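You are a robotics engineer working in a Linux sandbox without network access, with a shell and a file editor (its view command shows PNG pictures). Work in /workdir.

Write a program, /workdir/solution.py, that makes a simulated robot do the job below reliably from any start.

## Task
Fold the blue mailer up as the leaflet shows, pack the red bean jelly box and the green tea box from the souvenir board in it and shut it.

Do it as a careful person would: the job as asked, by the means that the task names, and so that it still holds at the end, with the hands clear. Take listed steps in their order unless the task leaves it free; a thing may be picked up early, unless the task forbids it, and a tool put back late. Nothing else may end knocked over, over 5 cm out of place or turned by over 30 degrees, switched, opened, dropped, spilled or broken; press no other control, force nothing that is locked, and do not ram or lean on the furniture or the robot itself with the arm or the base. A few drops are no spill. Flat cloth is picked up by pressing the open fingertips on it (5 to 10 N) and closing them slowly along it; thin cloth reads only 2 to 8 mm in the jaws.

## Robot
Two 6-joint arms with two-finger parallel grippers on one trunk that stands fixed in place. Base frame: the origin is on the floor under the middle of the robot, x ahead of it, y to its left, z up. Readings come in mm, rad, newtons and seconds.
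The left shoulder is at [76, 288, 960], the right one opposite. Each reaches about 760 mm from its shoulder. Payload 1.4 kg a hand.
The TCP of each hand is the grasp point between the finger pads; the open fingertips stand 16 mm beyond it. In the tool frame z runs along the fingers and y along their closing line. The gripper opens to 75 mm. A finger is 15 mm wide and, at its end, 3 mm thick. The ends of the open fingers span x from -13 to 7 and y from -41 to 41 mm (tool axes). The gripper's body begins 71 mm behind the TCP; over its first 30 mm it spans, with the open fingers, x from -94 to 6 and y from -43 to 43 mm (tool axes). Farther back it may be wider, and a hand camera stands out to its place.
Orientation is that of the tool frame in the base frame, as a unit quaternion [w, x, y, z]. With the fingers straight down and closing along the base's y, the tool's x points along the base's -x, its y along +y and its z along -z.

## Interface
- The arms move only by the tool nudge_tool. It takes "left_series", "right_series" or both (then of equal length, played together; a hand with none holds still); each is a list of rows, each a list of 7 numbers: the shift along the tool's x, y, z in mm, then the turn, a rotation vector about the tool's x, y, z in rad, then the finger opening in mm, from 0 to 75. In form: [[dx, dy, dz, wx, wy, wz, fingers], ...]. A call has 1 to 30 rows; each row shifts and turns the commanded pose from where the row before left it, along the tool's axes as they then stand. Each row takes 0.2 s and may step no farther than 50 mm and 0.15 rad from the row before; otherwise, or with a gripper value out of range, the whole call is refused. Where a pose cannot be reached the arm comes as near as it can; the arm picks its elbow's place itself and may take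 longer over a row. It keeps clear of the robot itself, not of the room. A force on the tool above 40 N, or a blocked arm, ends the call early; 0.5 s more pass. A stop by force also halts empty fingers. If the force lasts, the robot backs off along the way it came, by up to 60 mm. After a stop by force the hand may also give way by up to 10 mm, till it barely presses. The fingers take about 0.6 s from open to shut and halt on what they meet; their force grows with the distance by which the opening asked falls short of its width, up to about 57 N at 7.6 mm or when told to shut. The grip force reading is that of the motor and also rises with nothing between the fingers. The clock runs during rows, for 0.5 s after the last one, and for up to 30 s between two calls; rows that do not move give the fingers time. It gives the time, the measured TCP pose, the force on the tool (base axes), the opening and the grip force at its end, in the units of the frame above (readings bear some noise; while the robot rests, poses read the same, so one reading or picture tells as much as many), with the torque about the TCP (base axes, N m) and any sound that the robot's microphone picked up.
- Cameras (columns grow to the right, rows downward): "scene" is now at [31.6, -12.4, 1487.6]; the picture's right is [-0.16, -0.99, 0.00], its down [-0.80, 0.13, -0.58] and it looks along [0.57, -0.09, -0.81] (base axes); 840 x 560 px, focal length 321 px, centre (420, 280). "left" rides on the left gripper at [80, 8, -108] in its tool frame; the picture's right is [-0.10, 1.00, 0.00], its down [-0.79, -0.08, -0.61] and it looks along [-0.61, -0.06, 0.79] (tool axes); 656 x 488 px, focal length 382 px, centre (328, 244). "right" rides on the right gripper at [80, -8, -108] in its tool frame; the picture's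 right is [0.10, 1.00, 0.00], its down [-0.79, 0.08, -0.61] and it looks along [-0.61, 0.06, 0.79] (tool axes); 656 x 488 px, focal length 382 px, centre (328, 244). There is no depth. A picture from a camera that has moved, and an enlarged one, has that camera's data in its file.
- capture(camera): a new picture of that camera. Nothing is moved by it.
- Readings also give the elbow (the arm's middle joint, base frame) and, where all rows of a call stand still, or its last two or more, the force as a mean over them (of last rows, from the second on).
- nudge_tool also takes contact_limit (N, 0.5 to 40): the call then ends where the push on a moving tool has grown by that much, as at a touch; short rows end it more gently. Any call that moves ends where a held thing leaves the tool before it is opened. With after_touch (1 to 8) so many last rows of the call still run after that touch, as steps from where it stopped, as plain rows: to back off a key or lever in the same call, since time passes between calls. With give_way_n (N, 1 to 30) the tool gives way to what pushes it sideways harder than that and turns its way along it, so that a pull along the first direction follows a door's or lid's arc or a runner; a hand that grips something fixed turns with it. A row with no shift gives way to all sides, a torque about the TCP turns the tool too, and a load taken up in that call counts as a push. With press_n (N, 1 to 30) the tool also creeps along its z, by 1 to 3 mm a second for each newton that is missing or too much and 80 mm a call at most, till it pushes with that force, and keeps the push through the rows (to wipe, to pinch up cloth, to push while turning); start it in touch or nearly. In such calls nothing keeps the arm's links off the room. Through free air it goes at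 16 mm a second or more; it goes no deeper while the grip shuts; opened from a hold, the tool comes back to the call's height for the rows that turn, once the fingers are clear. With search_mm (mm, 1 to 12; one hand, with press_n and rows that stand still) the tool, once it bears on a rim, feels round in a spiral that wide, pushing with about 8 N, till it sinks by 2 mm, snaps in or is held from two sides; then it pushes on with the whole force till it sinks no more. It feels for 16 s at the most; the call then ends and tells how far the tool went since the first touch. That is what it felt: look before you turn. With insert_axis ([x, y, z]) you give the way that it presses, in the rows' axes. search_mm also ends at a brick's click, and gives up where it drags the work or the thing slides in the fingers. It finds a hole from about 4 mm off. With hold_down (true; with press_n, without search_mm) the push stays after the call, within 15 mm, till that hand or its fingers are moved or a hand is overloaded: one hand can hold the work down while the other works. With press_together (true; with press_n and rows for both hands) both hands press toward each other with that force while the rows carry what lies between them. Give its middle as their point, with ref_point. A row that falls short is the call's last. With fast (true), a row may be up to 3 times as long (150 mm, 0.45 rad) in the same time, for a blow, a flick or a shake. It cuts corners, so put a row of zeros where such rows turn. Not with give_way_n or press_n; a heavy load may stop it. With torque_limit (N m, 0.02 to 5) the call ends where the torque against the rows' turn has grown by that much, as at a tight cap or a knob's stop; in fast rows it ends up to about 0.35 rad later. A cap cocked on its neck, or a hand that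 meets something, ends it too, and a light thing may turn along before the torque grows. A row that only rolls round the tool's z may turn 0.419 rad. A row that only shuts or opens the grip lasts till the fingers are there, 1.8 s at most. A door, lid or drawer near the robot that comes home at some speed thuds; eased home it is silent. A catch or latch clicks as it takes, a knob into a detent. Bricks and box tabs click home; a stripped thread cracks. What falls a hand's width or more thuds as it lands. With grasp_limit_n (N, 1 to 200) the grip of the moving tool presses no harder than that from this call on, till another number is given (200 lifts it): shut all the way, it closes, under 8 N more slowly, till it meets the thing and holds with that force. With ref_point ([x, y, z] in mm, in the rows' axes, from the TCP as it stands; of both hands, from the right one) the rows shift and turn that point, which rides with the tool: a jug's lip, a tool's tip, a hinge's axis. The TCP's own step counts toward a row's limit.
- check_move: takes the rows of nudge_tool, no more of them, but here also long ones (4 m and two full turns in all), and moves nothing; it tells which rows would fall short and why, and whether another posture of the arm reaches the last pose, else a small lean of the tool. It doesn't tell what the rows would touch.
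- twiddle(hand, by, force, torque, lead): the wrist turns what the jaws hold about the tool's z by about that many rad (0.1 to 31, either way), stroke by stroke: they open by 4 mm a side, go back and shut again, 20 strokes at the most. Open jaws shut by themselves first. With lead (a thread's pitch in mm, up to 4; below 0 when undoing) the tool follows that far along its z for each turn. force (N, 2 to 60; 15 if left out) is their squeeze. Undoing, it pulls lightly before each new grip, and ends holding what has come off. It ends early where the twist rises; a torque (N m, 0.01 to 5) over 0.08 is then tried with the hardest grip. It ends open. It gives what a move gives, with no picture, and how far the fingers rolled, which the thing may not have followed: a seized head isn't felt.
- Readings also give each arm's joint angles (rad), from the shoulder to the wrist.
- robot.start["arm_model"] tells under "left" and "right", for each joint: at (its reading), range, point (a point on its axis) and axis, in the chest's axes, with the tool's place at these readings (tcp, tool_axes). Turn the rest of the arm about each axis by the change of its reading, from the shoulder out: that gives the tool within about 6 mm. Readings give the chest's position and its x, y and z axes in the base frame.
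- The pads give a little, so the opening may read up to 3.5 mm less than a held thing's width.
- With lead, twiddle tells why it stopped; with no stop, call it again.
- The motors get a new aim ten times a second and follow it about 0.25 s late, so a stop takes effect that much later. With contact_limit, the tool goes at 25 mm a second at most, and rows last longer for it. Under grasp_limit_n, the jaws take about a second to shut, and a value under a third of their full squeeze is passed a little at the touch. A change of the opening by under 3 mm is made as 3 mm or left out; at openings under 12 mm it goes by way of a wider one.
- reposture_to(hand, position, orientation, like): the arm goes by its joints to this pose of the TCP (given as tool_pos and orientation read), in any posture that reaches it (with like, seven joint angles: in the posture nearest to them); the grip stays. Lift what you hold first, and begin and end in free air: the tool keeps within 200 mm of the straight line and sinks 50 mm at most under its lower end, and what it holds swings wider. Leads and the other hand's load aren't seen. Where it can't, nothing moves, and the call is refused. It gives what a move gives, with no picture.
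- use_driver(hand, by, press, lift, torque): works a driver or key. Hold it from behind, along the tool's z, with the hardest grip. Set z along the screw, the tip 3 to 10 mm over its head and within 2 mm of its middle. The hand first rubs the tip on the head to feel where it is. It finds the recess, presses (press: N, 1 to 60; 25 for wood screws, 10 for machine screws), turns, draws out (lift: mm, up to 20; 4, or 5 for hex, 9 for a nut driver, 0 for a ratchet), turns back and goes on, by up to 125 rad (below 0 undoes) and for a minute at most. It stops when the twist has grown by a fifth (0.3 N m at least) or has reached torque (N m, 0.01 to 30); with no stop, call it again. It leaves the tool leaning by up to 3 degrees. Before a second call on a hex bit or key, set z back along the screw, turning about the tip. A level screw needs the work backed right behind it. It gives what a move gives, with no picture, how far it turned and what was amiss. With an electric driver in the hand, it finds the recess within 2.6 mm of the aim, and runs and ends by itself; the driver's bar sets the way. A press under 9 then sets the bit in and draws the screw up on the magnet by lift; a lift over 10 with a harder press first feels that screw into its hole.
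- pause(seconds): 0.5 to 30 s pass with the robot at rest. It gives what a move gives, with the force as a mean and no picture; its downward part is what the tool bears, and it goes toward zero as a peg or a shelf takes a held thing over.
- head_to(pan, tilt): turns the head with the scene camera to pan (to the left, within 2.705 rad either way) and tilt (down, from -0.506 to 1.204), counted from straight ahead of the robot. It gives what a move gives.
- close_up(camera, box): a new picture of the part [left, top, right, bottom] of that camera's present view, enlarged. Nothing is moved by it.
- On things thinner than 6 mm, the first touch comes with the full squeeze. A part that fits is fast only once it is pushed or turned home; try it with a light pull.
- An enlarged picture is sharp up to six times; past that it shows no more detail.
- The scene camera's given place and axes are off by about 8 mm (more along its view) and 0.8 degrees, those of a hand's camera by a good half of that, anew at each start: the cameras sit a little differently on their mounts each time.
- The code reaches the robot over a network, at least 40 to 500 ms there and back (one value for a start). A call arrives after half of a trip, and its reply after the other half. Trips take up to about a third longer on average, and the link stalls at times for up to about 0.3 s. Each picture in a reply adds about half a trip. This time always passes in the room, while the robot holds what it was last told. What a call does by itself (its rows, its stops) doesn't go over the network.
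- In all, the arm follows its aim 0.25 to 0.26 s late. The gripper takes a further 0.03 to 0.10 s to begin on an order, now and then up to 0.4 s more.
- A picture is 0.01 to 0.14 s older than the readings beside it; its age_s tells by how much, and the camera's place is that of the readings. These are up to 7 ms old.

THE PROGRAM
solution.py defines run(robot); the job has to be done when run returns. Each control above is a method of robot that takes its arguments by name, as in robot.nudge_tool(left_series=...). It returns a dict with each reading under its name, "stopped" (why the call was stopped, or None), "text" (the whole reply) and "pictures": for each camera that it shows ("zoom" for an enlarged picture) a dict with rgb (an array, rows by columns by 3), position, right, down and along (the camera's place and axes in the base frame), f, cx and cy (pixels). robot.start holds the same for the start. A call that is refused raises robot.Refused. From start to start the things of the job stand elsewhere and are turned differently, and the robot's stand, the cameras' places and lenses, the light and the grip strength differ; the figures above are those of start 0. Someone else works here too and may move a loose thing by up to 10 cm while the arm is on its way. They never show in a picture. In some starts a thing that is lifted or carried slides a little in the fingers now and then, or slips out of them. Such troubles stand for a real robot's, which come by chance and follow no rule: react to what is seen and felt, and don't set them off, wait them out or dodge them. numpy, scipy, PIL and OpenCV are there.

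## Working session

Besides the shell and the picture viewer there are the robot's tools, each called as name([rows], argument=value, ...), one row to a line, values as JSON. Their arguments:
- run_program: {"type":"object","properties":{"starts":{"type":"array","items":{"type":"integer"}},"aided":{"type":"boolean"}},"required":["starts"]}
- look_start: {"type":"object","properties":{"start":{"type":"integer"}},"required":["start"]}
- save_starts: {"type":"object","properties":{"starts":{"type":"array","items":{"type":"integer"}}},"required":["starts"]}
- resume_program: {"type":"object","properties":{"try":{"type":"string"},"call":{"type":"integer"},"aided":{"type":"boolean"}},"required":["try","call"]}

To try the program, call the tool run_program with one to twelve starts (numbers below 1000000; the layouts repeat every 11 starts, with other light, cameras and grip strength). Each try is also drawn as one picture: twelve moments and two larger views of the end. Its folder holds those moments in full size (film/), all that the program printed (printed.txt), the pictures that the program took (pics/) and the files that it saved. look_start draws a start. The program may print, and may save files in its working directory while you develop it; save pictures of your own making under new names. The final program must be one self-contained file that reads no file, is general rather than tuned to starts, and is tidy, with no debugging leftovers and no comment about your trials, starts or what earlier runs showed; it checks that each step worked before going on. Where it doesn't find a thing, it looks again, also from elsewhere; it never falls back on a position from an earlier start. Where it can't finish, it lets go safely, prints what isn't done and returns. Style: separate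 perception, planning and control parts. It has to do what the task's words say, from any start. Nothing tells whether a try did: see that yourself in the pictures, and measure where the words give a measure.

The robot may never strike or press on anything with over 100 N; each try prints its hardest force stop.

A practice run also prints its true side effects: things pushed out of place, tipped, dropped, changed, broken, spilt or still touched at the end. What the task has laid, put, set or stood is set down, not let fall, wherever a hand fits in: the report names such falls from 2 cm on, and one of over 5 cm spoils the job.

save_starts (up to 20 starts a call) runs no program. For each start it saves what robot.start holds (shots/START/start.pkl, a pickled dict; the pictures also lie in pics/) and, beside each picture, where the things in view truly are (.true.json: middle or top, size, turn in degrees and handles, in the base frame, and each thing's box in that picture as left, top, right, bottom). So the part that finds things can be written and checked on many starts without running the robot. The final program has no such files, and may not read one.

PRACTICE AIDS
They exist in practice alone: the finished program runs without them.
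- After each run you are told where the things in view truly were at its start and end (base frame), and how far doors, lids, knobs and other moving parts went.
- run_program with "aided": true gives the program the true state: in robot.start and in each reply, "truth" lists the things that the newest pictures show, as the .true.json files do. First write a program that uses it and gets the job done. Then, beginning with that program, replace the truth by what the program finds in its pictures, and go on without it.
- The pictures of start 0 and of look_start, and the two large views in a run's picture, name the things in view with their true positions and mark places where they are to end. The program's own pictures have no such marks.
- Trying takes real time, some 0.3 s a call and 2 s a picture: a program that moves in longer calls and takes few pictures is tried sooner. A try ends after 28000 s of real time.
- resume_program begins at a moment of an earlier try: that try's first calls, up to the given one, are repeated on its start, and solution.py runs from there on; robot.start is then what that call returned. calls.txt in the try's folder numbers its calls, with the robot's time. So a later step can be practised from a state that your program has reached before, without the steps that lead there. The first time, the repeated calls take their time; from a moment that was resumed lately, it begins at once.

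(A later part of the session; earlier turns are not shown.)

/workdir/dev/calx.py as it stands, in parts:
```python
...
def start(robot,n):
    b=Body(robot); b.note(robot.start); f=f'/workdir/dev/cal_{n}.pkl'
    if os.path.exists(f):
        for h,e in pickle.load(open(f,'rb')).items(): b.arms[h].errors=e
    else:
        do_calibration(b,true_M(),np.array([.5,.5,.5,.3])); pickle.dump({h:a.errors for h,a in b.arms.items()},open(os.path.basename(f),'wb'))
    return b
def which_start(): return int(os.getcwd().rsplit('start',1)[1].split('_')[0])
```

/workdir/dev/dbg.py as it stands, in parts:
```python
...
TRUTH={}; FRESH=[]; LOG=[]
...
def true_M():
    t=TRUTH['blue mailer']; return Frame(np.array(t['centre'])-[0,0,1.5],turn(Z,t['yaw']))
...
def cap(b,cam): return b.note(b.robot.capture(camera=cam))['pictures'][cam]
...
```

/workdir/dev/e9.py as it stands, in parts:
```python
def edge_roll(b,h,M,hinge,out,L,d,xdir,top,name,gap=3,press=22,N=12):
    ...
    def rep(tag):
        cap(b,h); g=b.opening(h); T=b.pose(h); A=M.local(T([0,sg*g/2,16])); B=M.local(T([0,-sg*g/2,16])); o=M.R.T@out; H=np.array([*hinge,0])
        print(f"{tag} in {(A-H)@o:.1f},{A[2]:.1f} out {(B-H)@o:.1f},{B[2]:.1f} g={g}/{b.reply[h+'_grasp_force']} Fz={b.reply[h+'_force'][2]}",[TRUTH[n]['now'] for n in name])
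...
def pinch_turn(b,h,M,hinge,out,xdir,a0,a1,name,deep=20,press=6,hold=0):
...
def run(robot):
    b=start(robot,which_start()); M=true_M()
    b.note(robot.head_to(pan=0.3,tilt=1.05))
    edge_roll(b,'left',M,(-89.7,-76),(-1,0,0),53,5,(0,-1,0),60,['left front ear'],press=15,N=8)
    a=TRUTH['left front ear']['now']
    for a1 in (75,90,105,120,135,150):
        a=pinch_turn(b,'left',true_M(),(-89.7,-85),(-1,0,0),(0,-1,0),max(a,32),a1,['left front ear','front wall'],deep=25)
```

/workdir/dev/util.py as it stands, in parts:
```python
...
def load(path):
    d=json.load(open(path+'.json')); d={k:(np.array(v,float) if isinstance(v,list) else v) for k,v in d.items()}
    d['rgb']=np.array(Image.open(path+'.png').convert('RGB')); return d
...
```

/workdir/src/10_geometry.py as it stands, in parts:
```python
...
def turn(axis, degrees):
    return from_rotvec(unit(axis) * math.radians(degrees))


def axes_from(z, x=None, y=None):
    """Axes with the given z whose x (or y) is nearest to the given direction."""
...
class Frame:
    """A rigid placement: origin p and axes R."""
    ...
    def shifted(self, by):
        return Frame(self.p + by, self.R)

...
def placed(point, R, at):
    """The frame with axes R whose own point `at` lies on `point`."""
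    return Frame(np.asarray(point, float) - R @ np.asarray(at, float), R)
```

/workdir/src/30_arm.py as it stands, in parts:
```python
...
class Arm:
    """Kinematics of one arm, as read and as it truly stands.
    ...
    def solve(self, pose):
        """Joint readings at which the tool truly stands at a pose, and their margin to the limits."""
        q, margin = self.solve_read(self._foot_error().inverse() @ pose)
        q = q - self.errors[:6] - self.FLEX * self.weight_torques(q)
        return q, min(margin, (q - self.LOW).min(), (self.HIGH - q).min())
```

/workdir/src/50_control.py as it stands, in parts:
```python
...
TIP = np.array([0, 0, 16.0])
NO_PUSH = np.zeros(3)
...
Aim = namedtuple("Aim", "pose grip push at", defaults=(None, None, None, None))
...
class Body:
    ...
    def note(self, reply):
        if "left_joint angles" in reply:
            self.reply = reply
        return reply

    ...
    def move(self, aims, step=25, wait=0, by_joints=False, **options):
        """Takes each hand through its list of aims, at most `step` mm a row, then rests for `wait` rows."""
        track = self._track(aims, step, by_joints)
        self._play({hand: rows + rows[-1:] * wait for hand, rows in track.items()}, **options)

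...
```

```bash
cd /workdir && cat dev/mk.sh dev/dbg.py dev/calx.py dev/off.py dev/e9.py dev/last.sh
```

```text
#!/bin/bash
cd /workdir; cat src/[1-5]*.py dev/dbg.py dev/calx.py "$@" > solution.py; python -m py_compile solution.py
# ---- dev helpers
import pickle, sys, os
np.set_printoptions(precision=1, suppress=True, linewidth=200)
TRUTH={}; FRESH=[]; LOG=[]
_note=Body.note
def _n(self,r):
    if r.get('truth'):
        FRESH[:]=[t['name'].replace('blue mailer ','') for t in r['truth']]
        for n,t in zip(FRESH,r['truth']): TRUTH[n]=t
    if 'left_joint angles' in r:
        LOG.append(({h:(d.q.copy(),d.command.copy(),np.array(d.push)) for h,d in self.drives.items()},{k:v for k,v in r.items() if k not in('pictures','text')}))
        pickle.dump(LOG,open('log.pkl','wb'))
    return _note(self,r)
Body.note=_n
SHORT={'front wall':'front','back wall':'back','lid':'lid','tuck flap':'tuck'}
for w,s in (('left','L'),('right','R')):
    SHORT.update({w+' front ear':'fear'+s,w+' back ear':'bear'+s,w+' outer wall':'outer'+s,w+' wall top':'top'+s,w+' inner wall':'inner'+s,w+' lid wing':'wing'+s})
def true_M():
    t=TRUTH['blue mailer']; return Frame(np.array(t['centre'])-[0,0,1.5],turn(Z,t['yaw']))
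def angles(tag=''):
    t=TRUTH['blue mailer']
    print(tag,' '.join(f"{SHORT[n]}={TRUTH[n]['now']:.0f}" for n in sorted(FRESH) if n in SHORT and abs(TRUTH[n]['now'])>0.5),'| M',t['centre'],t['yaw'],t.get('tilt'))
def show(b,tag,M,*hs,at=(0,0,16)):
    for h in hs:
        P=b.pose(h); D=b.drives[h].pose
        print(f"{tag} {h[0]} tip={M.local(P(at))} err={M.local(P(at))-M.local(D(at))} r={np.degrees(to_rotvec(P.R@D.R.T))@M.R} F={np.array(b.reply[h+'_force'])@M.R} g={b.opening(h)}")
def cap(b,cam): return b.note(b.robot.capture(camera=cam))['pictures'][cam]
def snap(b,P,half=150,cam='scene'):
    if cam!='scene' or not hasattr(b,'sc'): b.sc=cap(b,cam)
    c=b.sc; D=np.asarray(P)-np.array(c['position']); z=D@np.array(c['along']); u=c['cx']+c['f']*(D@np.array(c['right']))/z; v=c['cy']+c['f']*(D@np.array(c['down']))/z
    h=c['f']*half/z; H,Wd=c['rgb'].shape[:2]
    return b.note(b.robot.close_up(camera=cam,box=[int(x) for x in (max(0,u-h*Wd/H),max(0,v-h),min(Wd,u+h*Wd/H),min(H,v+h))]))['pictures']['zoom']
def quat_R(q): return Rotation.from_quat([q[1],q[2],q[3],q[0]]).as_matrix()
def hand_picture(b,hand):
    pic=Picture(cap(b,hand)); read=Frame(b.reply[hand+'_tool_pos'],quat_R(b.reply[hand+'_orientation']))
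    pic.mount=read.inverse()@pic.camera; pic.camera=b.arms[hand].true_camera(b.joints(hand),b.give(hand),pic.mount)
    pic.hide([b.pose(hand)(h) for h in hand_hulls(b.opening(hand))],10)
    return pic
def park(b,h,grip=75): return Aim(b.arms[h].read_pose(np.array([0.5*b.arms[h].side,0.1,1.7,1.3,0,0])),grip,np.zeros(3))
def survey_poses(arm,M,count=10):
    rng=np.random.default_rng(1); out=[]
    for _ in range(20000):
        R=axes_from([*rng.uniform(-.9,.9,2),-1],x=turn(Z,rng.uniform(0,360))@X); pose=Frame(M([rng.uniform(-220,220),rng.uniform(-120,140),rng.uniform(60,170)]),R)
        q,m=arm.solve(pose)
        if m<0.12 or q[2]>2.45: continue
        d=R@[-.35,0,.93]; c=pose([80,0,-108])
        if d[2]>-.5 or min(pose(h)[:,2].min() for h in hand_hulls(75))<M.p[2]+40: continue
        L=M.local(c+d*(M.p[2]-c[2])/d[2])
        if abs(L[0])<120 and abs(L[1]-20)<90: out.append((q,pose))
        if len(out)>150: break
    chosen=[min(out,key=lambda o:np.linalg.norm(o[0][4:]))]
    while len(chosen)<count: chosen.append(max(out,key=lambda o:min(np.linalg.norm((o[0]-c[0])*[2,2,2,1,1,.6]) for c in chosen)))
    tour=[chosen.pop(0)]
    while chosen: tour.append(chosen.pop(int(np.argmin([np.abs(c[0]-tour[-1][0]).max() for c in chosen]))))
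    return [c[1] for c in tour]
def do_calibration(b,M0,spread):
    S=[]; M=M0
    for h,o in (HANDS,HANDS[::-1]):
        b.move({o:[park(b,o)]},step=35,by_joints=True)
        for k,pose in enumerate(survey_poses(b.arms[h],M)):
            b.move({h:[Aim(pose,75)]},step=35,by_joints=True,wait=1)
            pic=hand_picture(b,h); c0=M.inverse()@pic.camera
            cam,info,share=register_blank(pic,c0,(50,40,30,20,12,8,5,3,3),np.array([8.,15]))
            if share<0.7: print('cal',h[0],k,nudge_between(c0,cam),round(share,2))
            if share>0.5:
                S.append(Sighting(h,b.joints(h),b.give(h),pic.mount,cam,info)); M=calibrate(b.arms,S,M0,spread)
    b.move({'right':[park(b,'right')]},step=35,by_joints=True)
    return M
def start(robot,n):
    b=Body(robot); b.note(robot.start); f=f'/workdir/dev/cal_{n}.pkl'
    if os.path.exists(f):
        for h,e in pickle.load(open(f,'rb')).items(): b.arms[h].errors=e
    else:
        do_calibration(b,true_M(),np.array([.5,.5,.5,.3])); pickle.dump({h:a.errors for h,a in b.arms.items()},open(os.path.basename(f),'wb'))
    return b
def which_start(): return int(os.getcwd().rsplit('start',1)[1].split('_')[0])
import glob
for f in sorted(glob.glob('/workdir/src/[1-5]*.py')): exec(compile(open(f).read(),f,'exec'))
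np.set_printoptions(precision=1, suppress=True, linewidth=200)
def edge_roll(b,h,M,hinge,out,L,d,xdir,top,name,gap=3,press=22,N=12):
    out=M.R@np.array(out,float); P=M([*hinge,CARD])-out*d; xd=M.R@np.array(xdir,float)
    R=lambda t: axes_from(out*math.sin(math.radians(t))-Z*math.cos(math.radians(t)),x=xd)
    sg=-np.sign(R(0)[:,1]@out); at=lambda g:np.array([0,sg*(g/2+1.5),16])
    def rep(tag):
        cap(b,h); g=b.opening(h); T=b.pose(h); A=M.local(T([0,sg*g/2,16])); B=M.local(T([0,-sg*g/2,16])); o=M.R.T@out; H=np.array([*hinge,0])
        print(f"{tag} in {(A-H)@o:.1f},{A[2]:.1f} out {(B-H)@o:.1f},{B[2]:.1f} g={g}/{b.reply[h+'_grasp_force']} Fz={b.reply[h+'_force'][2]}",[TRUTH[n]['now'] for n in name])
    g0=min(75,L+gap+d+0.5); P0=P+out*(L+gap+d-g0-1.5)
    b.move({h:[Aim(placed(P0+Z*50,R(-2),at(g0)),g0,NO_PUSH)]},by_joints=True)
    b.move({h:[Aim(placed(P0+Z*7,R(-2),at(g0)))]},step=12); b.settle(h)
    b.move({h:[Aim(placed(P0,R(-2.3),at(g0)),g0,-Z*2,at(g0)),Aim(None,g0,-Z*press)]},step=3,wait=1); rep('down')
    g=L+d-2
    b.move({h:[Aim(placed(P-out*1.5,R(-2.3),at(g+2)),g)]},wait=2); rep('grip')
    b.move({h:[Aim(None,0)]},wait=2,grasp_limit_n=N)
    for t in (-1.8,-1.2):
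        b.move({h:[Aim(placed(P-out*1.5,R(t),at(b.opening(h))),0)]},wait=3); rep('lim')
    t=-2
    while t<top:
        t=min(top,t+(4 if t<20 else 12)); g=b.opening(h); pose=placed(P-out*1.5,R(t),at(g))
        if b.arms[h].solve(pose)[1]<0.06: break
        b.move({h:[Aim(pose,0)]},step=6); rep(t)
        if b.opening(h)<L-8: break
    T=b.drives[h].pose
    b.move({h:[Aim(T,75,NO_PUSH)]},grasp_limit_n=200)
    b.move({h:[Aim(T.shifted(-T.R[:,2]*25+Z*10)),Aim(T.shifted(-T.R[:,2]*25+Z*70))]},step=10); rep('rel')

def pinch_turn(b,h,M,hinge,out,xdir,a0,a1,name,deep=20,press=6,hold=0):
    out=M.R@np.array(out,float); P=M([*hinge,1.5]); xd=M.R@np.array(xdir,float)
    u=lambda a: out*math.cos(math.radians(a))+Z*math.sin(math.radians(a))
    T=lambda a,r: placed(P+u(a)*r,axes_from(-u(a),x=xd),TIP)
    b.move({h:[Aim(T(a0,80).shifted(Z*30),16,NO_PUSH,TIP)]},by_joints=True); b.move({h:[Aim(T(a0,80)),Aim(T(a0,deep))]},step=12)
    b.move({h:[Aim(None,0)]},wait=2,grasp_limit_n=200)
    b.move({h:[Aim(T(a,deep),0,-Z*press) for a in np.linspace(a0,a1,8)]},step=20,wait=2); cap(b,h); got=[TRUTH[n]['now'] for n in name]; tl=TRUTH['blue mailer'].get('tilt')
    if hold: b.note(b.robot.pause(seconds=hold))
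    b.move({h:[Aim(T(a1-15,deep+8),40,NO_PUSH)]},wait=2); b.move({h:[Aim(T(a1-15,90)),Aim(T(a1-15,90).shifted(Z*30))]},wait=2); cap(b,h); r=[TRUTH[n]['now'] for n in name]
    b.note(b.robot.pause(seconds=10)); cap(b,h)
    print('turn',a0,a1,'got',got,'tilt',tl,'rest',r,[TRUTH[n]['now'] for n in name]); return TRUTH[name[0]]['now']
def run(robot):
    b=start(robot,which_start()); M=true_M()
    b.note(robot.head_to(pan=0.3,tilt=1.05))
    edge_roll(b,'left',M,(-89.7,-76),(-1,0,0),53,5,(0,-1,0),60,['left front ear'],press=15,N=8)
    a=TRUTH['left front ear']['now']
    for a1 in (75,90,105,120,135,150):
        a=pinch_turn(b,'left',true_M(),(-89.7,-85),(-1,0,0),(0,-1,0),max(a,32),a1,['left front ear','front wall'],deep=25)
#!/bin/bash
# montage of the last run's pictures: last.sh cols width pattern
cd /workdir; R=$(ls -d runs/* | sort -V | tail -1); python3 dev/mont.py ${1:-2} ${2:-700} $(ls $R/pics/*.png | grep -v 000_ | grep -E "${3:-zoom}" | tail -${4:-12})
```

View /workdir/start0/pics/000_scene.png

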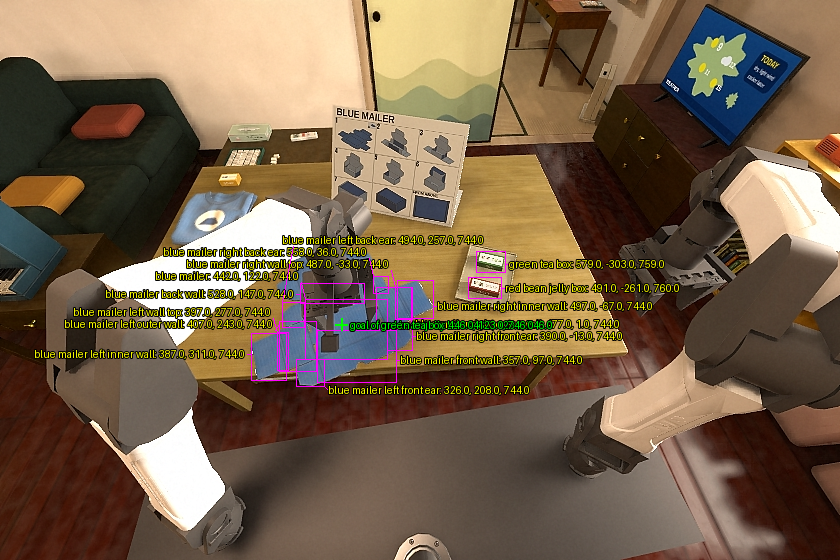

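```bash
cd /workdir && ls runs/002_start0/pics runs/003_start3/pics runs/004_start3/pics tmp | head -120; python3 -c "
import json,glob
f=sorted(glob.glob('shots/0/*scene*.true.json'))
print(f)
d=json.load(open(f[0]))
for t in (d if isinstance(d,list) else d.get('things',d)): print(t)
"
```

```text
runs/002_start0/pics:
000_left.json
000_left.png
000_right.json
000_right.png
000_scene.json
000_scene.png
001_zoom.json
001_zoom.png
002_zoom.json
002_zoom.png
003_zoom.json
003_zoom.png
004_zoom.json
004_zoom.png
005_zoom.json
005_zoom.png
006_zoom.json
006_zoom.png
007_zoom.json
007_zoom.png

runs/003_start3/pics:
000_left.json
000_left.png
000_right.json
000_right.png
000_scene.json
000_scene.png
001_zoom.json
001_zoom.png
002_zoom.json
002_zoom.png
003_zoom.json
003_zoom.png
004_zoom.json
004_zoom.png
005_zoom.json
005_zoom.png
006_zoom.json
006_zoom.png
007_zoom.json
007_zoom.png
034_left.json
034_left.png

runs/004_start3/pics:
000_left.json
000_left.png
000_right.json
000_right.png
000_scene.json
000_scene.png
002_scene.json
002_scene.png
004_zoom.json
004_zoom.png
005_zoom.json
005_zoom.png
007_left.json
007_left.png
009_zoom.json
009_zoom.png
010_zoom.json
010_zoom.png
011_left.json
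011_left.png
014_zoom.json
014_zoom.png
015_zoom.json
015_zoom.png
016_left.json
016_left.png

tmp:
a.png
b.png
c.png
m.png
o.txt
r.py
t.py
[]Traceback (most recent call last):
  File "<string>", line 5, in <module>
    d=json.load(open(f[0]))
                     ~^^^
IndexError: list index out of range
```

```bash
cd /workdir && ls shots/0 shots/0/* pics | head -30; python3 -c "
import json,glob
f=sorted(glob.glob('shots/0/**/*scene*.true.json',recursive=True))
print(f)
d=json.load(open(f[0]))
for t in (d if isinstance(d,list) else d.get('things',d)): print(t)
"; cat dev/mont.py; python3 dev/mont.py 2 700 runs/002_start0/pics/00[1-6]_zoom.png
```

```text
shots/0/start.pkl

pics:

shots/0:
pics
start.pkl

shots/0/pics:
000_left.json
000_left.png
000_left.true.json
000_right.json
000_right.png
000_right.true.json
000_scene.json
000_scene.png
000_scene.true.json
['shots/0/pics/000_scene.true.json']
{'name': 'blue mailer', 'centre': [442.0, 122.0, 744.0], 'size': [186.0, 113.0, 3.0], 'yaw': -74.0, 'tilt': 0, 'foot_top_z': [743.0, 746.0], 'box': [305, 299, 387, 359]}
{'name': 'red bean jelly box', 'centre': [491.0, -261.0, 760.0], 'size': [83.0, 33.0, 21.0], 'yaw': -116.0, 'tilt': 0, 'foot_top_z': [749.0, 770.0], 'box': [468, 277, 501, 298]}
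{'name': 'blue mailer inside', 'top': [446.0, 123.0, 746.0], 'size': [142.0, 86.0], 'yaw': -74.0}
{'name': 'green tea box', 'centre': [579.0, -303.0, 759.0], 'size': [76.0, 42.0, 20.0], 'yaw': -116.0, 'tilt': 0, 'foot_top_z': [749.0, 769.0], 'box': [476, 251, 505, 272]}
{'name': 'blue mailer front wall', 'centre': [357.0, 97.0, 744.0], 'moves': 'turns', 'axis': [-0.28, 0.96, 0.0], 'pivot': [388.0, 106.0, 744.0], 'now': 0.0, 'shut_open': [90.0, 0.0], 'box': [317, 330, 396, 382]}
{'name': 'blue mailer right front ear', 'centre': [390.0, -13.0, 744.0], 'handles': [[399.0, -30.0, 744.0]], 'moves': 'turns', 'axis': [-0.96, -0.28, 0.0], 'pivot': [381.0, 11.0, 744.0], 'now': -0.0, 'shut_open': [90.0, 0.0], 'box': [387, 323, 412, 350]}
{'name': 'blue mailer left front ear', 'centre': [326.0, 208.0, 744.0], 'handles': [[324.0, 228.0, 744.0]], 'moves': 'turns', 'axis': [0.96, 0.28, 0.0], 'pivot': [331.0, 183.0, 744.0], 'now': -0.0, 'shut_open': [90.0, 0.0], 'box': [296, 359, 324, 386]}
{'name': 'blue mailer right outer wall', 'centre': [477.0, 1.0, 744.0], 'moves': 'turns', 'axis': [-0.96, -0.28, 0.0], 'pivot': [468.0, 32.0, 744.0], 'now': -0.0, 'shut_open': [90.0, 0.0], 'box': [376, 287, 411, 329]}
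{'name': 'blue mailer left outer wall', 'centre': [407.0, 243.0, 744.0], 'moves': 'turns', 'axis': [0.96, 0.28, 0.0], 'pivot': [416.0, 212.0, 744.0], 'now': -0.0, 'shut_open': [90.0, 0.0], 'box': [279, 321, 316, 371]}
{'name': 'blue mailer right wall top', 'centre': [487.0, -33.0, 744.0], 'moves': 'turns', 'axis': [-0.96, -0.28, 0.0], 'pivot': [486.0, -30.0, 744.0], 'now': 0.0, 'shut_open': [90.0, 0.0], 'box': [395, 287, 412, 319]}
{'name': 'blue mailer left wall top', 'centre': [397.0, 277.0, 744.0], 'moves': 'turns', 'axis': [0.96, 0.28, 0.0], 'pivot': [398.0, 274.0, 744.0], 'now': 0.0, 'shut_open': [90.0, 0.0], 'box': [277, 332, 288, 370]}
{'name': 'blue mailer back wall', 'centre': [528.0, 147.0, 744.0], 'moves': 'turns', 'axis': [0.28, -0.96, 0.0], 'pivot': [496.0, 138.0, 744.0], 'now': -0.0, 'shut_open': [90.0, 0.0], 'box': [300, 283, 364, 303]}
{'name': 'blue mailer right inner wall', 'centre': [497.0, -67.0, 744.0], 'handles': [[504.0, -91.0, 744.0]], 'moves': 'turns', 'axis': [-0.96, -0.28, 0.0], 'pivot': [488.0, -36.0, 744.0], 'now': 0.0, 'shut_open': [90.0, 0.0], 'box': [397, 280, 433, 318]}
{'name': 'blue mailer left inner wall', 'centre': [387.0, 311.0, 744.0], 'handles': [[380.0, 335.0, 744.0]], 'moves': 'turns', 'axis': [0.96, 0.28, 0.0], 'pivot': [396.0, 281.0, 744.0], 'now': 0.0, 'shut_open': [90.0, 0.0], 'box': [251, 333, 286, 380]}
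{'name': 'blue mailer right back ear', 'centre': [558.0, 36.0, 744.0], 'handles': [[560.0, 16.0, 744.0]], 'moves': 'turns', 'axis': [-0.96, -0.28, 0.0], 'pivot': [553.0, 61.0, 744.0], 'now': 0.0, 'shut_open': [90.0, 0.0], 'box': [373, 276, 388, 293]}
{'name': 'blue mailer left back ear', 'centre': [494.0, 257.0, 744.0], 'handles': [[485.0, 275.0, 744.0]], 'moves': 'turns', 'axis': [0.96, 0.28, 0.0], 'pivot': [503.0, 233.0, 744.0], 'now': 0.0, 'shut_open': [90.0, 0.0], 'box': [282, 302, 304, 327]}
import sys, numpy as np, glob
from PIL import Image, ImageDraw
def mont(files,out,cols=2,w=840):
    ims=[]
    for f in files:
        im=Image.open(f).convert('RGB'); im.thumbnail((w,int(w*0.7))) if im.width>w or im.height>w*0.7 else None
        t=Image.new('RGB',(w,int(w*0.68))); t.paste(im,(0,0)); ImageDraw.Draw(t).text((3,3),f.split('/')[-1],fill=(255,255,0)); ims.append(np.array(t))
    while len(ims)%cols: ims.append(ims[0]*0)
    Image.fromarray(np.vstack([np.hstack(ims[i:i+cols]) for i in range(0,len(ims),cols)])).save(out)
if __name__=='__main__':
    mont(sys.argv[3:],'/workdir/tmp/m.png',int(sys.argv[1]),int(sys.argv[2]))
```

View /workdir/tmp/m.png

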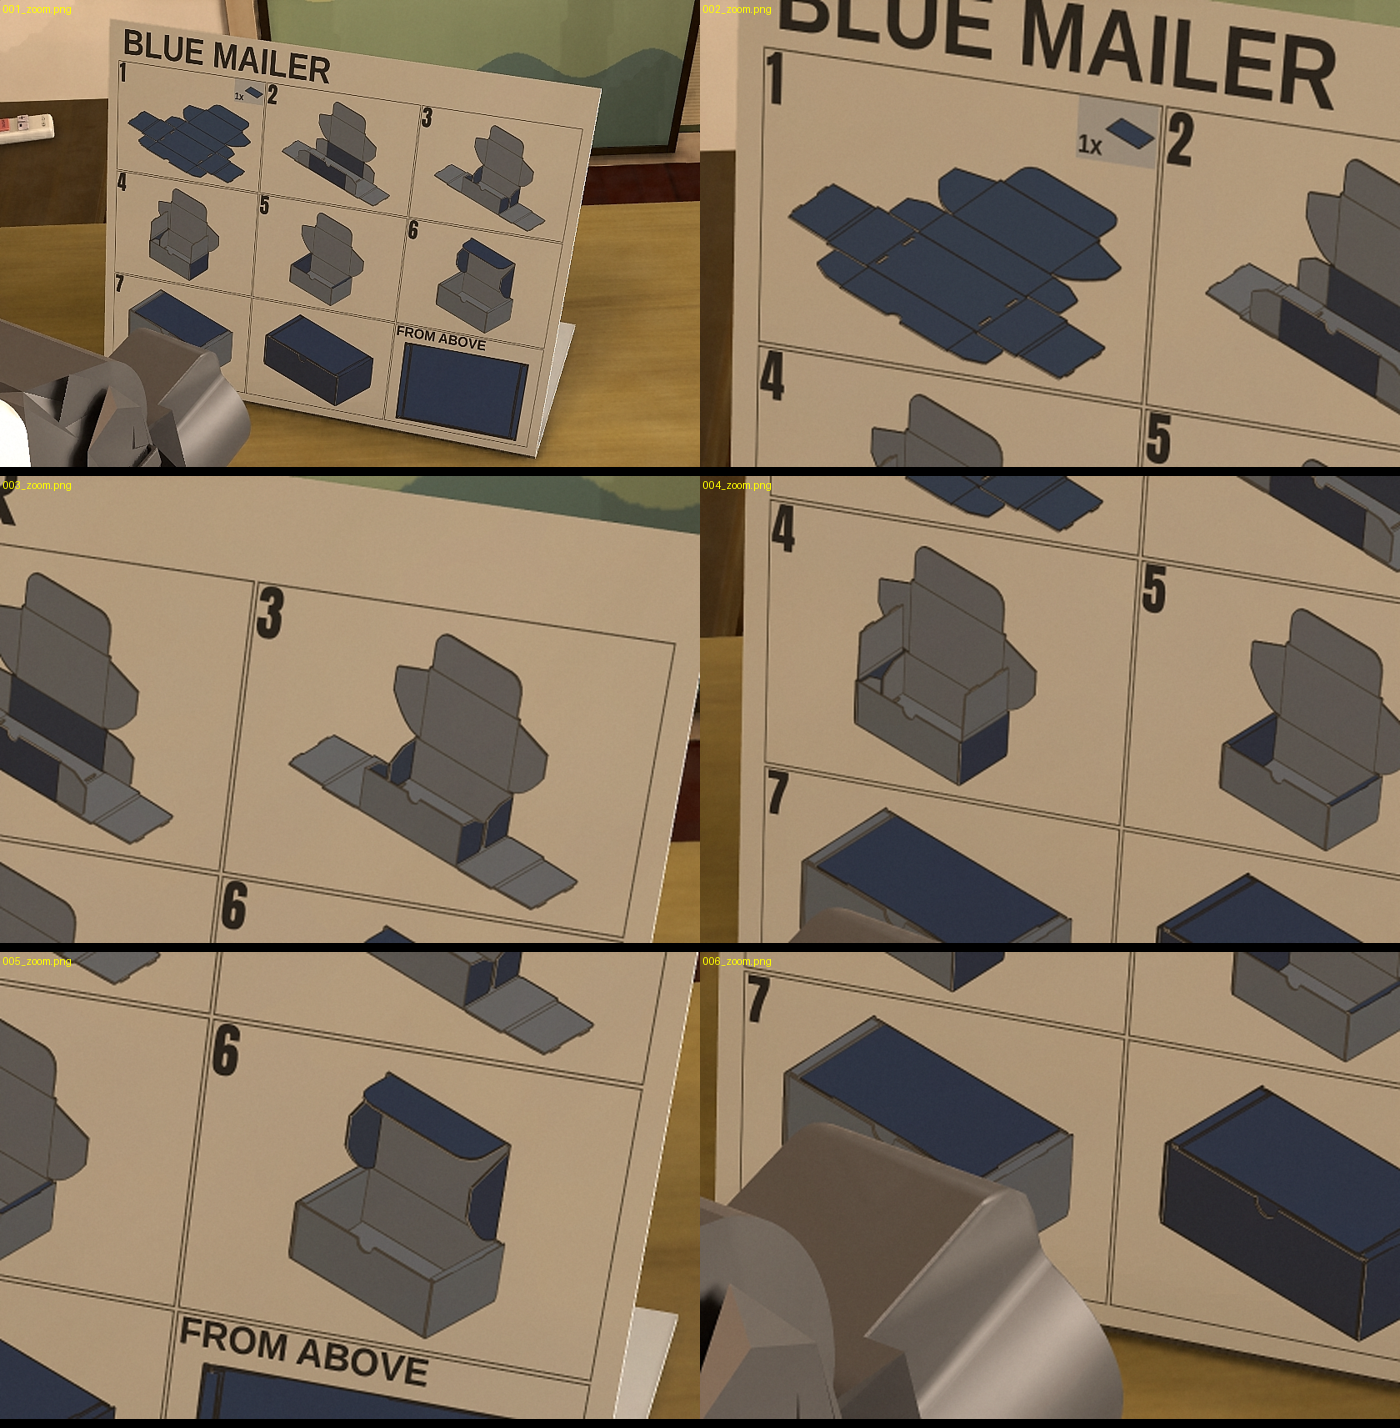

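```bash
cd /workdir && tail -12 dev/e8.py; tail -5 runs/018_start1/calls.txt | cut -c1-200; cat runs/018_start1/printed.txt | cut -c1-150 | head -40; tail -5 runs/019_start1/printed.txt | cut -c1-400
```

```text
        b.move({h:[Aim(pose,0)]},step=6); rep(t)
        if b.opening(h)<L-8: break
    T=b.drives[h].pose
    b.move({h:[Aim(T,75,NO_PUSH)]},grasp_limit_n=200)
    b.move({h:[Aim(T.shifted(-T.R[:,2]*25+Z*10)),Aim(T.shifted(-T.R[:,2]*25+Z*70))]},step=10); rep('rel')
def run(robot):
    b=start(robot,which_start()); M=true_M()
    b.note(robot.head_to(pan=0.3,tilt=1.05))
    edge_roll(b,'left',M,(-99,56.5),(0,1,0),62.9,6,(1,0,0),60,['back wall','left back ear']); M=true_M()
    edge_roll(b,'left',M,(-55,-56.5),(0,-1,0),65.5,4.5,(-1,0,0),45,['front wall']); M=true_M()
    edge_roll(b,'left',M,(-164.9,0),(-1,0,0),63.6,4,(0,-1,0),45,['left outer wall','left wall top','left inner wall'])
    b.move({'left':[park(b,'left')]},by_joints=True); snap(b,M([0,0,30]),250); angles()
103 168.4 s nudge_tool
104 168.6 s capture
105 171.8 s nudge_tool
106 172.0 s capture
107 172.3 s close_up
down in -9.5,-0.3 out 62.0,-4.0 g=71.6/0.0 Fz=20.7 [-0.0, 0.0]
grip in -5.6,-0.7 out 61.3,-3.7 g=67.0/2.4 Fz=15.6 [0.0, 0.0]
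lim in -5.7,-1.2 out 60.6,-4.0 g=66.4/14.4 Fz=17.3 [0.1, 0.0]
4 in -5.8,-0.7 out 60.3,3.2 g=66.2/12.5 Fz=16.1 [6.5, 0.4]
10 in -1.4,-0.6 out 58.2,10.0 g=60.5/0.1 Fz=18.4 [0.5, 1.2]
16 in 1.3,-0.2 out 25.5,6.0 g=25.0/0.1 Fz=19.4 [0.4, 1.2]
rel in -16.9,96.2 out 55.1,117.5 g=75.1/0.1 Fz=-2.6 [0.2, 1.2]
down in -1.1,-0.3 out 74.0,-3.0 g=75.1/0.1 Fz=20.0 [0.0]
grip in -0.4,-0.4 out 69.3,-3.1 g=69.8/10.4 Fz=20.0 [0.1]
lim in -0.7,0.1 out 69.1,-2.7 g=69.8/9.5 Fz=19.2 [0.1]
4 in 3.4,0.3 out 51.0,2.8 g=47.7/1.5 Fz=15.2 [0.0]
rel in -9.1,100.6 out 65.8,105.5 g=75.1/0.1 Fz=-2.5 [0.0]
down in -1.9,-0.2 out 68.8,-2.3 g=70.7/0.0 Fz=20.1 [-0.0, 0.0, 0.0]
grip in -1.1,-0.3 out 65.1,-2.4 g=66.2/2.9 Fz=20.1 [-0.0, 0.1, 0.0]
lim in -1.1,0.2 out 64.4,-2.0 g=65.5/12.2 Fz=18.3 [-0.1, 0.1, 0.0]
4 in -1.5,0.6 out 63.6,5.8 g=65.3/11.2 Fz=16.9 [-0.0, 0.3, 6.8]
10 in -1.8,0.8 out 62.3,12.8 g=65.2/10.4 Fz=18.2 [-0.1, 2.6, 11.0]
16 in -2.0,1.2 out 60.3,19.6 g=65.0/10.3 Fz=17.3 [-0.1, 5.8, 13.8]
22 in -2.7,1.4 out 56.9,26.4 g=64.6/8.4 Fz=17.6 [-0.1, 7.1, 19.3]
34 in 0.5,2.2 out 48.9,35.9 g=59.0/8.7 Fz=15.6 [-0.1, 2.0, 35.4]
45 in -0.3,1.9 out 39.9,45.0 g=59.0/8.7 Fz=15.1 [-0.1, 2.0, 47.5]
rel in -32.5,86.0 out 21.1,138.6 g=75.1/0.1 Fz=-3.6 [0.0, -0.5, 19.6]
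 bearL=1 innerL=20 | M [414.0, 177.0, 748.0] -66.0 0
    self._play({hand: rows + rows[-1:] * wait for hand, rows in track.items()}, **options)
    ~~~~~~~~~~^^^^^^^^^^^^^^^^^^^^^^^^^^^^^^^^^^^^^^^^^^^^^^^^^^^^^^^^^^^^^^^^^^^^^^^^^^^^
  File "solution.py", line 536, in _play
    raise Trouble("a move ended early: %s" % (reply["stopped"] or reply[short[0]]))
<run_path>.Trouble: a move ended early: row 20 (row 20: the arm would meet the robot's body; short by 3.0 mm and 0.052 rad)
```

```bash
cd /workdir && python3 - <<'E'
s=open('dev/e9.py').read()
s=s[:s.index('def run(robot)')]
s=s.replace("""    b.move({h:[Aim(T(a1-15,deep+8),40,NO_PUSH)]},wait=2); b.move({h:[Aim(T(a1-15,90)),Aim(T(a1-15,90).shifted(Z*30))]},wait=2); cap(b,h); r=[TRUTH[n]['now'] for n in name]
    b.note(b.robot.pause(seconds=10)); cap(b,h)
    print('turn',a0,a1,'got',got,'tilt',tl,'rest',r,[TRUTH[n]['now'] for n in name]); return TRUTH[name[0]]['now']""",
"""    b.move({h:[Aim(T(a1-10,deep+10),75,NO_PUSH)]},wait=2); cap(b,h); r0=[TRUTH[n]['now'] for n in name]
    b.move({h:[Aim(T(a1-25,deep+25)),Aim(T(a1-25,95))]},wait=2); cap(b,h); r=[TRUTH[n]['now'] for n in name]
    print('turn',a0,a1,'got',got,'tilt',tl,'open',r0,'rest',r); return TRUTH[name[0]]['now']""")
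s=s.replace("b.move({h:[Aim(T(a0,80).shifted(Z*30),16,NO_PUSH,TIP)]},by_joints=True); b.move({h:[Aim(T(a0,80)),Aim(T(a0,deep))]},step=12)",
"b.move({h:[Aim(T(a0,95).shifted(Z*20),26,NO_PUSH,TIP)]},by_joints=True); b.move({h:[Aim(T(a0,80)),Aim(T(a0,deep))]},step=12)")
s+='''def run(robot):
    b=start(robot,which_start()); M=true_M()
    N=['left inner wall','left wall top','left outer wall']
    edge_roll(b,'left',M,(-164.9,10),(-1,0,0),63.6,4,(0,-1,0),58,N)
    a=TRUTH[N[0]]['now']
    for a1 in (60,75,90,105,120,135,150,160):
        a=pinch_turn(b,'left',true_M(),(-164.9,20),(-1,0,0),(0,-1,0),max(a,32),a1,N,deep=25)
'''
open('dev/e10.py','w').write(s)
E
dev/mk.sh dev/e10.py
```

```text
(no output)
```

run_program(starts=[1], aided=true)

```text
start 1: the program crashed; ended at 37 s after 32 calls; force stops 0; side effects: parcel left roll is still touched; picture: runs/020_start1/film.png
truly, at the start (base frame, mm): blue mailer middle [415.0, 178.0, 748.0], turned -67.0 degrees; red bean jelly box middle [588.0, -74.0, 762.0], turned -170.0 degrees; blue mailer inside top [418.0, 179.0, 749.0], turned -67.0 degrees; green tea box middle [604.0, -161.0, 762.0], turned -170.0 degrees; blue mailer left front ear middle [289.0, 249.0, 748.0], turned to -0.0 degrees (shut 90.0, open 0.0); blue mailer left outer wall middle [365.0, 294.0, 748.0], turned to -0.0 degrees (shut 90.0, open 0.0); blue mailer front wall middle [333.0, 143.0, 748.0], turned to 0.0 degrees (shut 90.0, open 0.0); blue mailer left wall top middle [351.0, 326.0, 748.0], turned to 0.0 degrees (shut 90.0, open 0.0); blue mailer left inner wall middle [337.0, 359.0, 748.0], turned to 0.0 degrees (shut 90.0, open 0.0); blue mailer left back ear middle [450.0, 318.0, 748.0], turned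 to 0.0 degrees (shut 90.0, open 0.0); blue mailer back wall middle [497.0, 213.0, 748.0], turned to -0.0 degrees (shut 90.0, open 0.0); blue mailer right front ear middle [380.0, 38.0, 748.0], turned to -0.0 degrees (shut 90.0, open 0.0); blue mailer right outer wall middle [465.0, 62.0, 748.0], turned to -0.0 degrees (shut 90.0, open 0.0); blue mailer left lid wing middle [535.0, 345.0, 748.0], turned to 0.0 degrees (shut 90.0, open 0.0); blue mailer right back ear middle [541.0, 107.0, 748.0], turned to 0.0 degrees (shut 90.0, open 0.0); blue mailer right wall top middle [479.0, 29.0, 748.0], turned to 0.0 degrees (shut 90.0, open 0.0)
truly, at the end (base frame, mm): blue mailer middle [415.0, 177.0, 748.0], turned -67.0 degrees; red bean jelly box middle [588.0, -74.0, 762.0], turned -170.0 degrees; blue mailer inside top [418.0, 179.0, 750.0], turned -67.0 degrees; green tea box middle [604.0, -161.0, 762.0], turned -170.0 degrees; blue mailer left inner wall middle [338.0, 355.0, 763.0], turned to 28.0 degrees (shut 90.0, open 0.0); blue mailer left wall top middle [350.0, 326.0, 748.0], turned to -0.3 degrees (shut 90.0, open 0.0); blue mailer left outer wall middle [364.0, 293.0, 748.0], turned to 0.0 degrees (shut 90.0, open 0.0); blue mailer left back ear middle [449.0, 318.0, 748.0], turned to 0.0 degrees (shut 90.0, open 0.0); blue mailer left front ear middle [288.0, 248.0, 748.0], turned to 0.0 degrees (shut 90.0, open 0.0); blue mailer left lid wing middle [534.0, 345.0, 748.0], turned to 0.0 degrees (shut 90.0, open 0.0); blue mailer back wall middle [496.0, 213.0, 748.0], turned to 0.0 degrees (shut 90.0, open 0.0); blue mailer front wall middle [333.0, 142.0, 748.0], turned to -0.0 degrees (shut 90.0, open 0.0); blue mailer lid middle [576.0, 248.0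, 748.0], turned to 0.0 degrees (shut 90.0, open 0.0); blue mailer right back ear middle [541.0, 107.0, 748.0], turned to 0.0 degrees (shut 90.0, open 0.0); blue mailer right outer wall middle [465.0, 62.0, 748.0], turned to 0.0 degrees (shut 90.0, open 0.0); blue mailer tuck flap middle [653.0, 281.0, 748.0], turned to -0.0 degrees (shut 90.0, open 0.0)
truly, parts that move: blue mailer left front ear turns from 90 (shut) to 0 (open) degrees: -0 at the start, -0 to -0 on the way, 0 at the end; blue mailer left outer wall turns from 90 (shut) to 0 (open) degrees: -0 at the start, -0.1 to -0 on the way, 0 at the end; blue mailer front wall turns from 90 (shut) to 0 (open) degrees: 0 at the start, 0 to 0 on the way, -0 at the end; blue mailer left wall top turns from 90 (shut) to 0 (open) degrees: 0 at the start, -0.3 to 8.2 on the way, -0.3 at the end; blue mailer left inner wall turns from 90 (shut) to 0 (open) degrees: 0 at the start, -0.1 to 60.7 on the way, 28 at the end; blue mailer left back ear turns from 90 (shut) to 0 (open) degrees: 0 at the start, 0 to 0 on the way, 0 at the end; blue mailer back wall turns from 90 (shut) to 0 (open) degrees: -0 at the start, -0 to -0 on the way, 0 at the end; blue mailer right front ear turns from 90 (shut) to 0 (open) degrees: -0 at the start, -0 to -0 on the way, 0 at the end
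down in -1.5,-0.4 out 69.4,-2.5 g=70.9/0.1 Fz=18.9 [-0.0, 0.1, -0.0]
grip in -1.5,-0.2 out 65.7,-2.3 g=67.3/7.4 Fz=18.8 [-0.1, 0.1, -0.0]
lim in -1.6,-0.1 out 65.2,-1.7 g=66.8/13.2 Fz=18.5 [0.3, 0.2, -0.0]
lim in -0.7,0.1 out 65.5,-0.8 g=66.2/10.6 Fz=16.1 [1.1, 0.2, -0.0]
2 in -1.2,0.1 out 64.8,2.8 g=66.1/10.3 Fz=18.8 [4.6, 0.4, -0.0]
6 in -1.7,0.5 out 64.0,8.2 g=66.1/9.0 Fz=17.1 [7.6, 1.8, -0.1]
10 in -1.4,0.3 out 63.3,12.7 g=65.9/8.8 Fz=17.2 [10.2, 3.5, -0.1]
14 in -1.8,0.8 out 62.0,17.5 g=65.9/8.5 Fz=17.8 [12.2, 5.5, -0.1]
18 in -2.0,1.0 out 60.4,22.1 g=65.9/8.3 Fz=16.7 [14.1, 7.8, -0.1]
22 in -0.9,1.2 out 57.7,26.1 g=63.7/7.3 Fz=16.7 [18.2, 8.2, -0.1]
34 in 0.0,1.7 out 48.4,36.1 g=59.4/15.1 Fz=13.8 [35.8, 2.4, -0.1]
46 in 0.2,2.4 out 39.5,45.5 g=58.3/8.9 Fz=13.3 [48.8, 1.7, -0.1]
58 in -0.9,2.2 out 28.7,52.5 g=58.3/9.6 Fz=15.4 [60.7, 1.7, -0.0]
Traceback (most recent call last):
  File "solution.py", line 669, in run
    edge_roll(b,'left',M,(-164.9,10),(-1,0,0),63.6,4,(0,-1,0),58,N)
    ~~~~~~~~~^^^^^^^^^^^^^^^^^^^^^^^^^^^^^^^^^^^^^^^^^^^^^^^^^^^^^^
  File "solution.py", line 653, in edge_roll
    b.move({h:[Aim(T.shifted(-T.R[:,2]*25+Z*10)),Aim(T.shifted(-T.R[:,2]*25+Z*70))]},step=10); rep('rel')
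    ~~~~~~^^^^^^^^^^^^^^^^^^^^^^^^^^^^^^^^^^^^^^^^^^^^^^^^^^^^^^^^^^^^^^^^^^^^^^^^^^^^^^^^^^^
  File "solution.py", line 540, in move
    track = self._track(aims, step, by_joints)
  File "solution.py", line 506, in _track
    ends = {hand: [self.arms[hand].solve(a.pose)[0], self._solve(hand, b.pose)] for hand, (a, b) in legs.items()}
                                                     ~~~~~~~~~~~^^^^^^^^^^^^^^
  File "solution.py", line 493, in _solve
    raise Trouble("a pose is out of the %s arm's reach" % hand)
<run_path>.Trouble: a pose is out of the left arm's reach
```

```bash
cd /workdir && python3 - <<'E'
s=open('dev/e10.py').read()
s=s.replace("b.move({h:[Aim(T.shifted(-T.R[:,2]*25+Z*10)),Aim(T.shifted(-T.R[:,2]*25+Z*70))]},step=10); rep('rel')","b.move({h:[Aim(T.shifted(-T.R[:,2]*15+Z*10)),Aim(Frame(T.p+Z*80,R(35)))]},step=10); rep('rel')")
s=s.replace("(0,-1,0),58,N)","(0,-1,0),50,N)").replace("; rep(t)\n","; cap(b,h)\n").replace("rep('lim')","pass").replace("; rep('down')","").replace("; rep('grip')","")
s=s.replace("T(a0,95).shifted(Z*20)","T(a0,85).shifted(Z*20)")
s=s.replace("""        a=pinch_turn(b,'left',true_M(),(-164.9,20),(-1,0,0),(0,-1,0),max(a,32),a1,N,deep=25)""","""        try: a=pinch_turn(b,'left',true_M(),(-164.9,25),(-1,0,0),(0,-1,0),max(a,40),a1,N,deep=25)
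        except Trouble as e: print(a1,e); break""")
open('dev/e10.py','w').write(s)
E
cat > tmp/t.py <<'E'
exec(open('/workdir/dev/off.py').read())
import pickle
arm=Arm('left'); arm.errors=pickle.load(open('/workdir/dev/cal_1.pkl','rb'))['left']
M=Frame([415,178,746.5],turn(Z,-67))
out=-M.R[:,0]
for xd in (-1,1):
  for a in range(20,170,10):
    u=out*math.cos(math.radians(a))+Z*math.sin(math.radians(a))
    print(xd,a,[(round(m,2),q.round(1)[[0,2,3]].tolist()) for q,m in [arm.solve(placed(M([-164.9,25,1.5])+u*r,axes_from(-u,x=xd*M.R[:,1]),TIP)) for r in (25,85)]])
E
python3 tmp/t.py | head -16; dev/mk.sh dev/e10.py
```

```text
-1 20 [(np.float64(0.41), [0.7, 1.6, 1.1]), (0.13, [0.9, 1.5, 1.4])]
-1 30 [(np.float64(0.53), [0.7, 1.8, 0.8]), (0.37, [0.8, 1.7, 1.1])]
-1 40 [(np.float64(0.66), [0.6, 1.9, 0.7]), (0.54, [0.8, 1.8, 1.0])]
-1 50 [(np.float64(0.82), [0.6, 2.0, 0.6]), (0.65, [0.7, 1.9, 0.8])]
-1 60 [(0.96, [0.5, 2.0, 0.5]), (0.71, [0.6, 1.9, 0.8])]
-1 70 [(0.97, [0.4, 2.0, 0.5]), (0.74, [0.4, 2.0, 0.8])]
-1 80 [(0.94, [0.3, 2.0, 0.6]), (0.72, [0.3, 1.9, 0.8])]
-1 90 [(0.89, [0.2, 2.0, 0.6]), (0.67, [0.2, 1.9, 0.8])]
-1 100 [(0.81, [0.1, 1.9, 0.7]), (0.59, [0.0, 1.8, 0.9])]
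-1 110 [(0.71, [-0.0, 1.8, 0.8]), (0.49, [-0.1, 1.7, 1.0])]
-1 120 [(0.58, [-0.1, 1.7, 0.9]), (0.34, [-0.2, 1.5, 1.1])]
-1 130 [(0.41, [-0.2, 1.5, 1.1]), (0.17, [-0.2, 1.3, 1.3])]
-1 140 [(0.22, [-0.2, 1.4, 1.3]), (-0.04, [-0.3, 1.1, 1.5])]
-1 150 [(-0.02, [-0.3, 1.1, 1.5]), (-0.32, [-0.3, 0.8, 1.8])]
-1 160 [(-0.31, [-0.3, 0.9, 1.8]), (-0.82, [-0.4, 0.2, 2.2])]
1 20 [(-0.17, [0.8, 2.0, 0.9]), (0.01, [1.0, 1.9, 1.2])]
```

run_program(starts=[1], aided=true)

```text
start 1: the program ran to its end; ended at 141 s after 88 calls; force stops 0; side effects: none; picture: runs/021_start1/film.png
truly, at the start (base frame, mm): blue mailer middle [415.0, 178.0, 748.0], turned -67.0 degrees; red bean jelly box middle [588.0, -74.0, 762.0], turned -170.0 degrees; blue mailer inside top [418.0, 179.0, 749.0], turned -67.0 degrees; green tea box middle [604.0, -161.0, 762.0], turned -170.0 degrees; blue mailer left front ear middle [289.0, 249.0, 748.0], turned to -0.0 degrees (shut 90.0, open 0.0); blue mailer left outer wall middle [365.0, 294.0, 748.0], turned to -0.0 degrees (shut 90.0, open 0.0); blue mailer front wall middle [333.0, 143.0, 748.0], turned to 0.0 degrees (shut 90.0, open 0.0); blue mailer left wall top middle [351.0, 326.0, 748.0], turned to 0.0 degrees (shut 90.0, open 0.0); blue mailer left inner wall middle [337.0, 359.0, 748.0], turned to 0.0 degrees (shut 90.0, open 0.0); blue mailer left back ear middle [450.0, 318.0, 748.0], turned to 0.0 degrees (shut 90.0, open 0.0); blue mailer back wall middle [497.0, 213.0, 748.0], turned to -0.0 degrees (shut 90.0, open 0.0); blue mailer right front ear middle [380.0, 38.0, 748.0], turned to -0.0 degrees (shut 90.0, open 0.0); blue mailer right outer wall middle [465.0, 62.0, 748.0], turned to -0.0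 degrees (shut 90.0, open 0.0); blue mailer left lid wing middle [535.0, 345.0, 748.0], turned to 0.0 degrees (shut 90.0, open 0.0); blue mailer right back ear middle [541.0, 107.0, 748.0], turned to 0.0 degrees (shut 90.0, open 0.0); blue mailer right wall top middle [479.0, 29.0, 748.0], turned to 0.0 degrees (shut 90.0, open 0.0)
truly, at the end (base frame, mm): blue mailer middle [419.0, 168.0, 748.0], turned -69.0 degrees; red bean jelly box middle [588.0, -74.0, 762.0], turned -170.0 degrees; blue mailer inside top [423.0, 170.0, 750.0], turned -69.0 degrees; green tea box middle [604.0, -161.0, 762.0], turned -170.0 degrees; blue mailer left inner wall middle [347.0, 351.0, 757.0], turned to 17.0 degrees (shut 90.0, open 0.0); blue mailer left wall top middle [360.0, 319.0, 748.0], turned to -1.3 degrees (shut 90.0, open 0.0); blue mailer left outer wall middle [373.0, 286.0, 748.0], turned to -0.2 degrees (shut 90.0, open 0.0); blue mailer left back ear middle [459.0, 307.0, 748.0], turned to 0.0 degrees (shut 90.0, open 0.0); blue mailer left front ear middle [295.0, 244.0, 748.0], turned to 0.0 degrees (shut 90.0, open 0.0); blue mailer left lid wing middle [545.0, 332.0, 748.0], turned to 0.0 degrees (shut 90.0, open 0.0); blue mailer back wall middle [502.0, 201.0, 748.0], turned to -0.0 degrees (shut 90.0, open 0.0); blue mailer front wall middle [336.0, 136.0, 748.0], turned to 0.0 degrees (shut 90.0, open 0.0); blue mailer lid middle [583.0, 233.0, 748.0], turned to 0.0 degrees (shut 90.0, open 0.0); blue mailer tuck flap middle [661.0, 263.0, 748.0], turned to -0.0 degrees (shut 90.0, open 0.0); blue mailer right back ear middle [542.0, 93.0, 748.0], turned to 0.3 degrees (shut 90.0, open 0.0); blue mailer right outer wall middle [465.0, 51.0, 748.0],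 turned to 0.1 degrees (shut 90.0, open 0.0)
truly, parts that move: blue mailer left front ear turns from 90 (shut) to 0 (open) degrees: -0 at the start, -0 to -0 on the way, 0 at the end; blue mailer left outer wall turns from 90 (shut) to 0 (open) degrees: -0 at the start, -1.6 to 0.1 on the way, -0.2 at the end; blue mailer front wall turns from 90 (shut) to 0 (open) degrees: 0 at the start, 0 to 0 on the way, 0 at the end; blue mailer left wall top turns from 90 (shut) to 0 (open) degrees: 0 at the start, -4.5 to 8 on the way, -1.3 at the end; blue mailer left inner wall turns from 90 (shut) to 0 (open) degrees: 0 at the start, 0 to 52.4 on the way, 17 at the end; blue mailer left back ear turns from 90 (shut) to 0 (open) degrees: 0 at the start, 0 to 0 on the way, 0 at the end; blue mailer back wall turns from 90 (shut) to 0 (open) degrees: -0 at the start, -0.1 to -0 on the way, -0 at the end; blue mailer right front ear turns from 90 (shut) to 0 (open) degrees: -0 at the start, -0 to -0 on the way, -0 at the end
rel in -22.5,80.0 out 38.7,122.8 g=74.7/0.0 Fz=-1.4 [23.3, -0.3, 0.0]
turn 40 60 got [17.6, -1.5, -0.1] tilt 0 open [9.6, -4.5, -1.6] rest [16.9, -1.5, -0.1]
turn 40 75 got [16.9, -1.5, -0.1] tilt 0 open [16.9, -1.5, -0.1] rest [16.9, -1.4, -0.1]
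turn 40 90 got [16.9, -1.5, -0.1] tilt 0 open [16.9, -1.5, -0.1] rest [16.9, -1.5, -0.1]
turn 40 105 got [16.8, -1.5, -0.1] tilt 0 open [16.8, -1.5, -0.1] rest [16.8, -1.5, -0.1]
turn 40 120 got [16.8, -1.5, -0.1] tilt 0 open [16.9, 0.5, -0.0] rest [16.9, 0.5, -0.0]
turn 40 135 got [16.8, -1.5, -0.2] tilt 0 open [17.1, 0.8, -0.0] rest [17.1, 0.8, -0.0]
150 a pose is out of the left arm's reach
```

```bash
cd /workdir && python3 - <<'E'
s=open('dev/e10.py').read()
s=s.replace("b.move({h:[Aim(T(a0,85).shifted(Z*20),26,NO_PUSH,TIP)]},by_joints=True); b.move({h:[Aim(T(a0,80)),Aim(T(a0,deep))]},step=12)",
"""S=lambda r: placed(P+u(a0)*r,T(max(a0,33),r).R,TIP)
    b.move({h:[Aim(S(85).shifted(Z*20),20,NO_PUSH,TIP)]},by_joints=True); b.move({h:[Aim(S(80)),Aim(S(deep))]},step=12)""")
s=s.replace("max(a,40),a1,N,deep=25)","a,a1,N,deep=40)").replace("(60,75,90,105,120,135,150,160)","(75,90,105,120,135,143)")
s=s.replace("Aim(T(a1-25,deep+25)),Aim(T(a1-25,95))","Aim(T(a1-30,deep+15)),Aim(T(a1-30,90))")
open('dev/e10.py','w').write(s)
E
dev/mk.sh dev/e10.py
```

```text
(no output)
```

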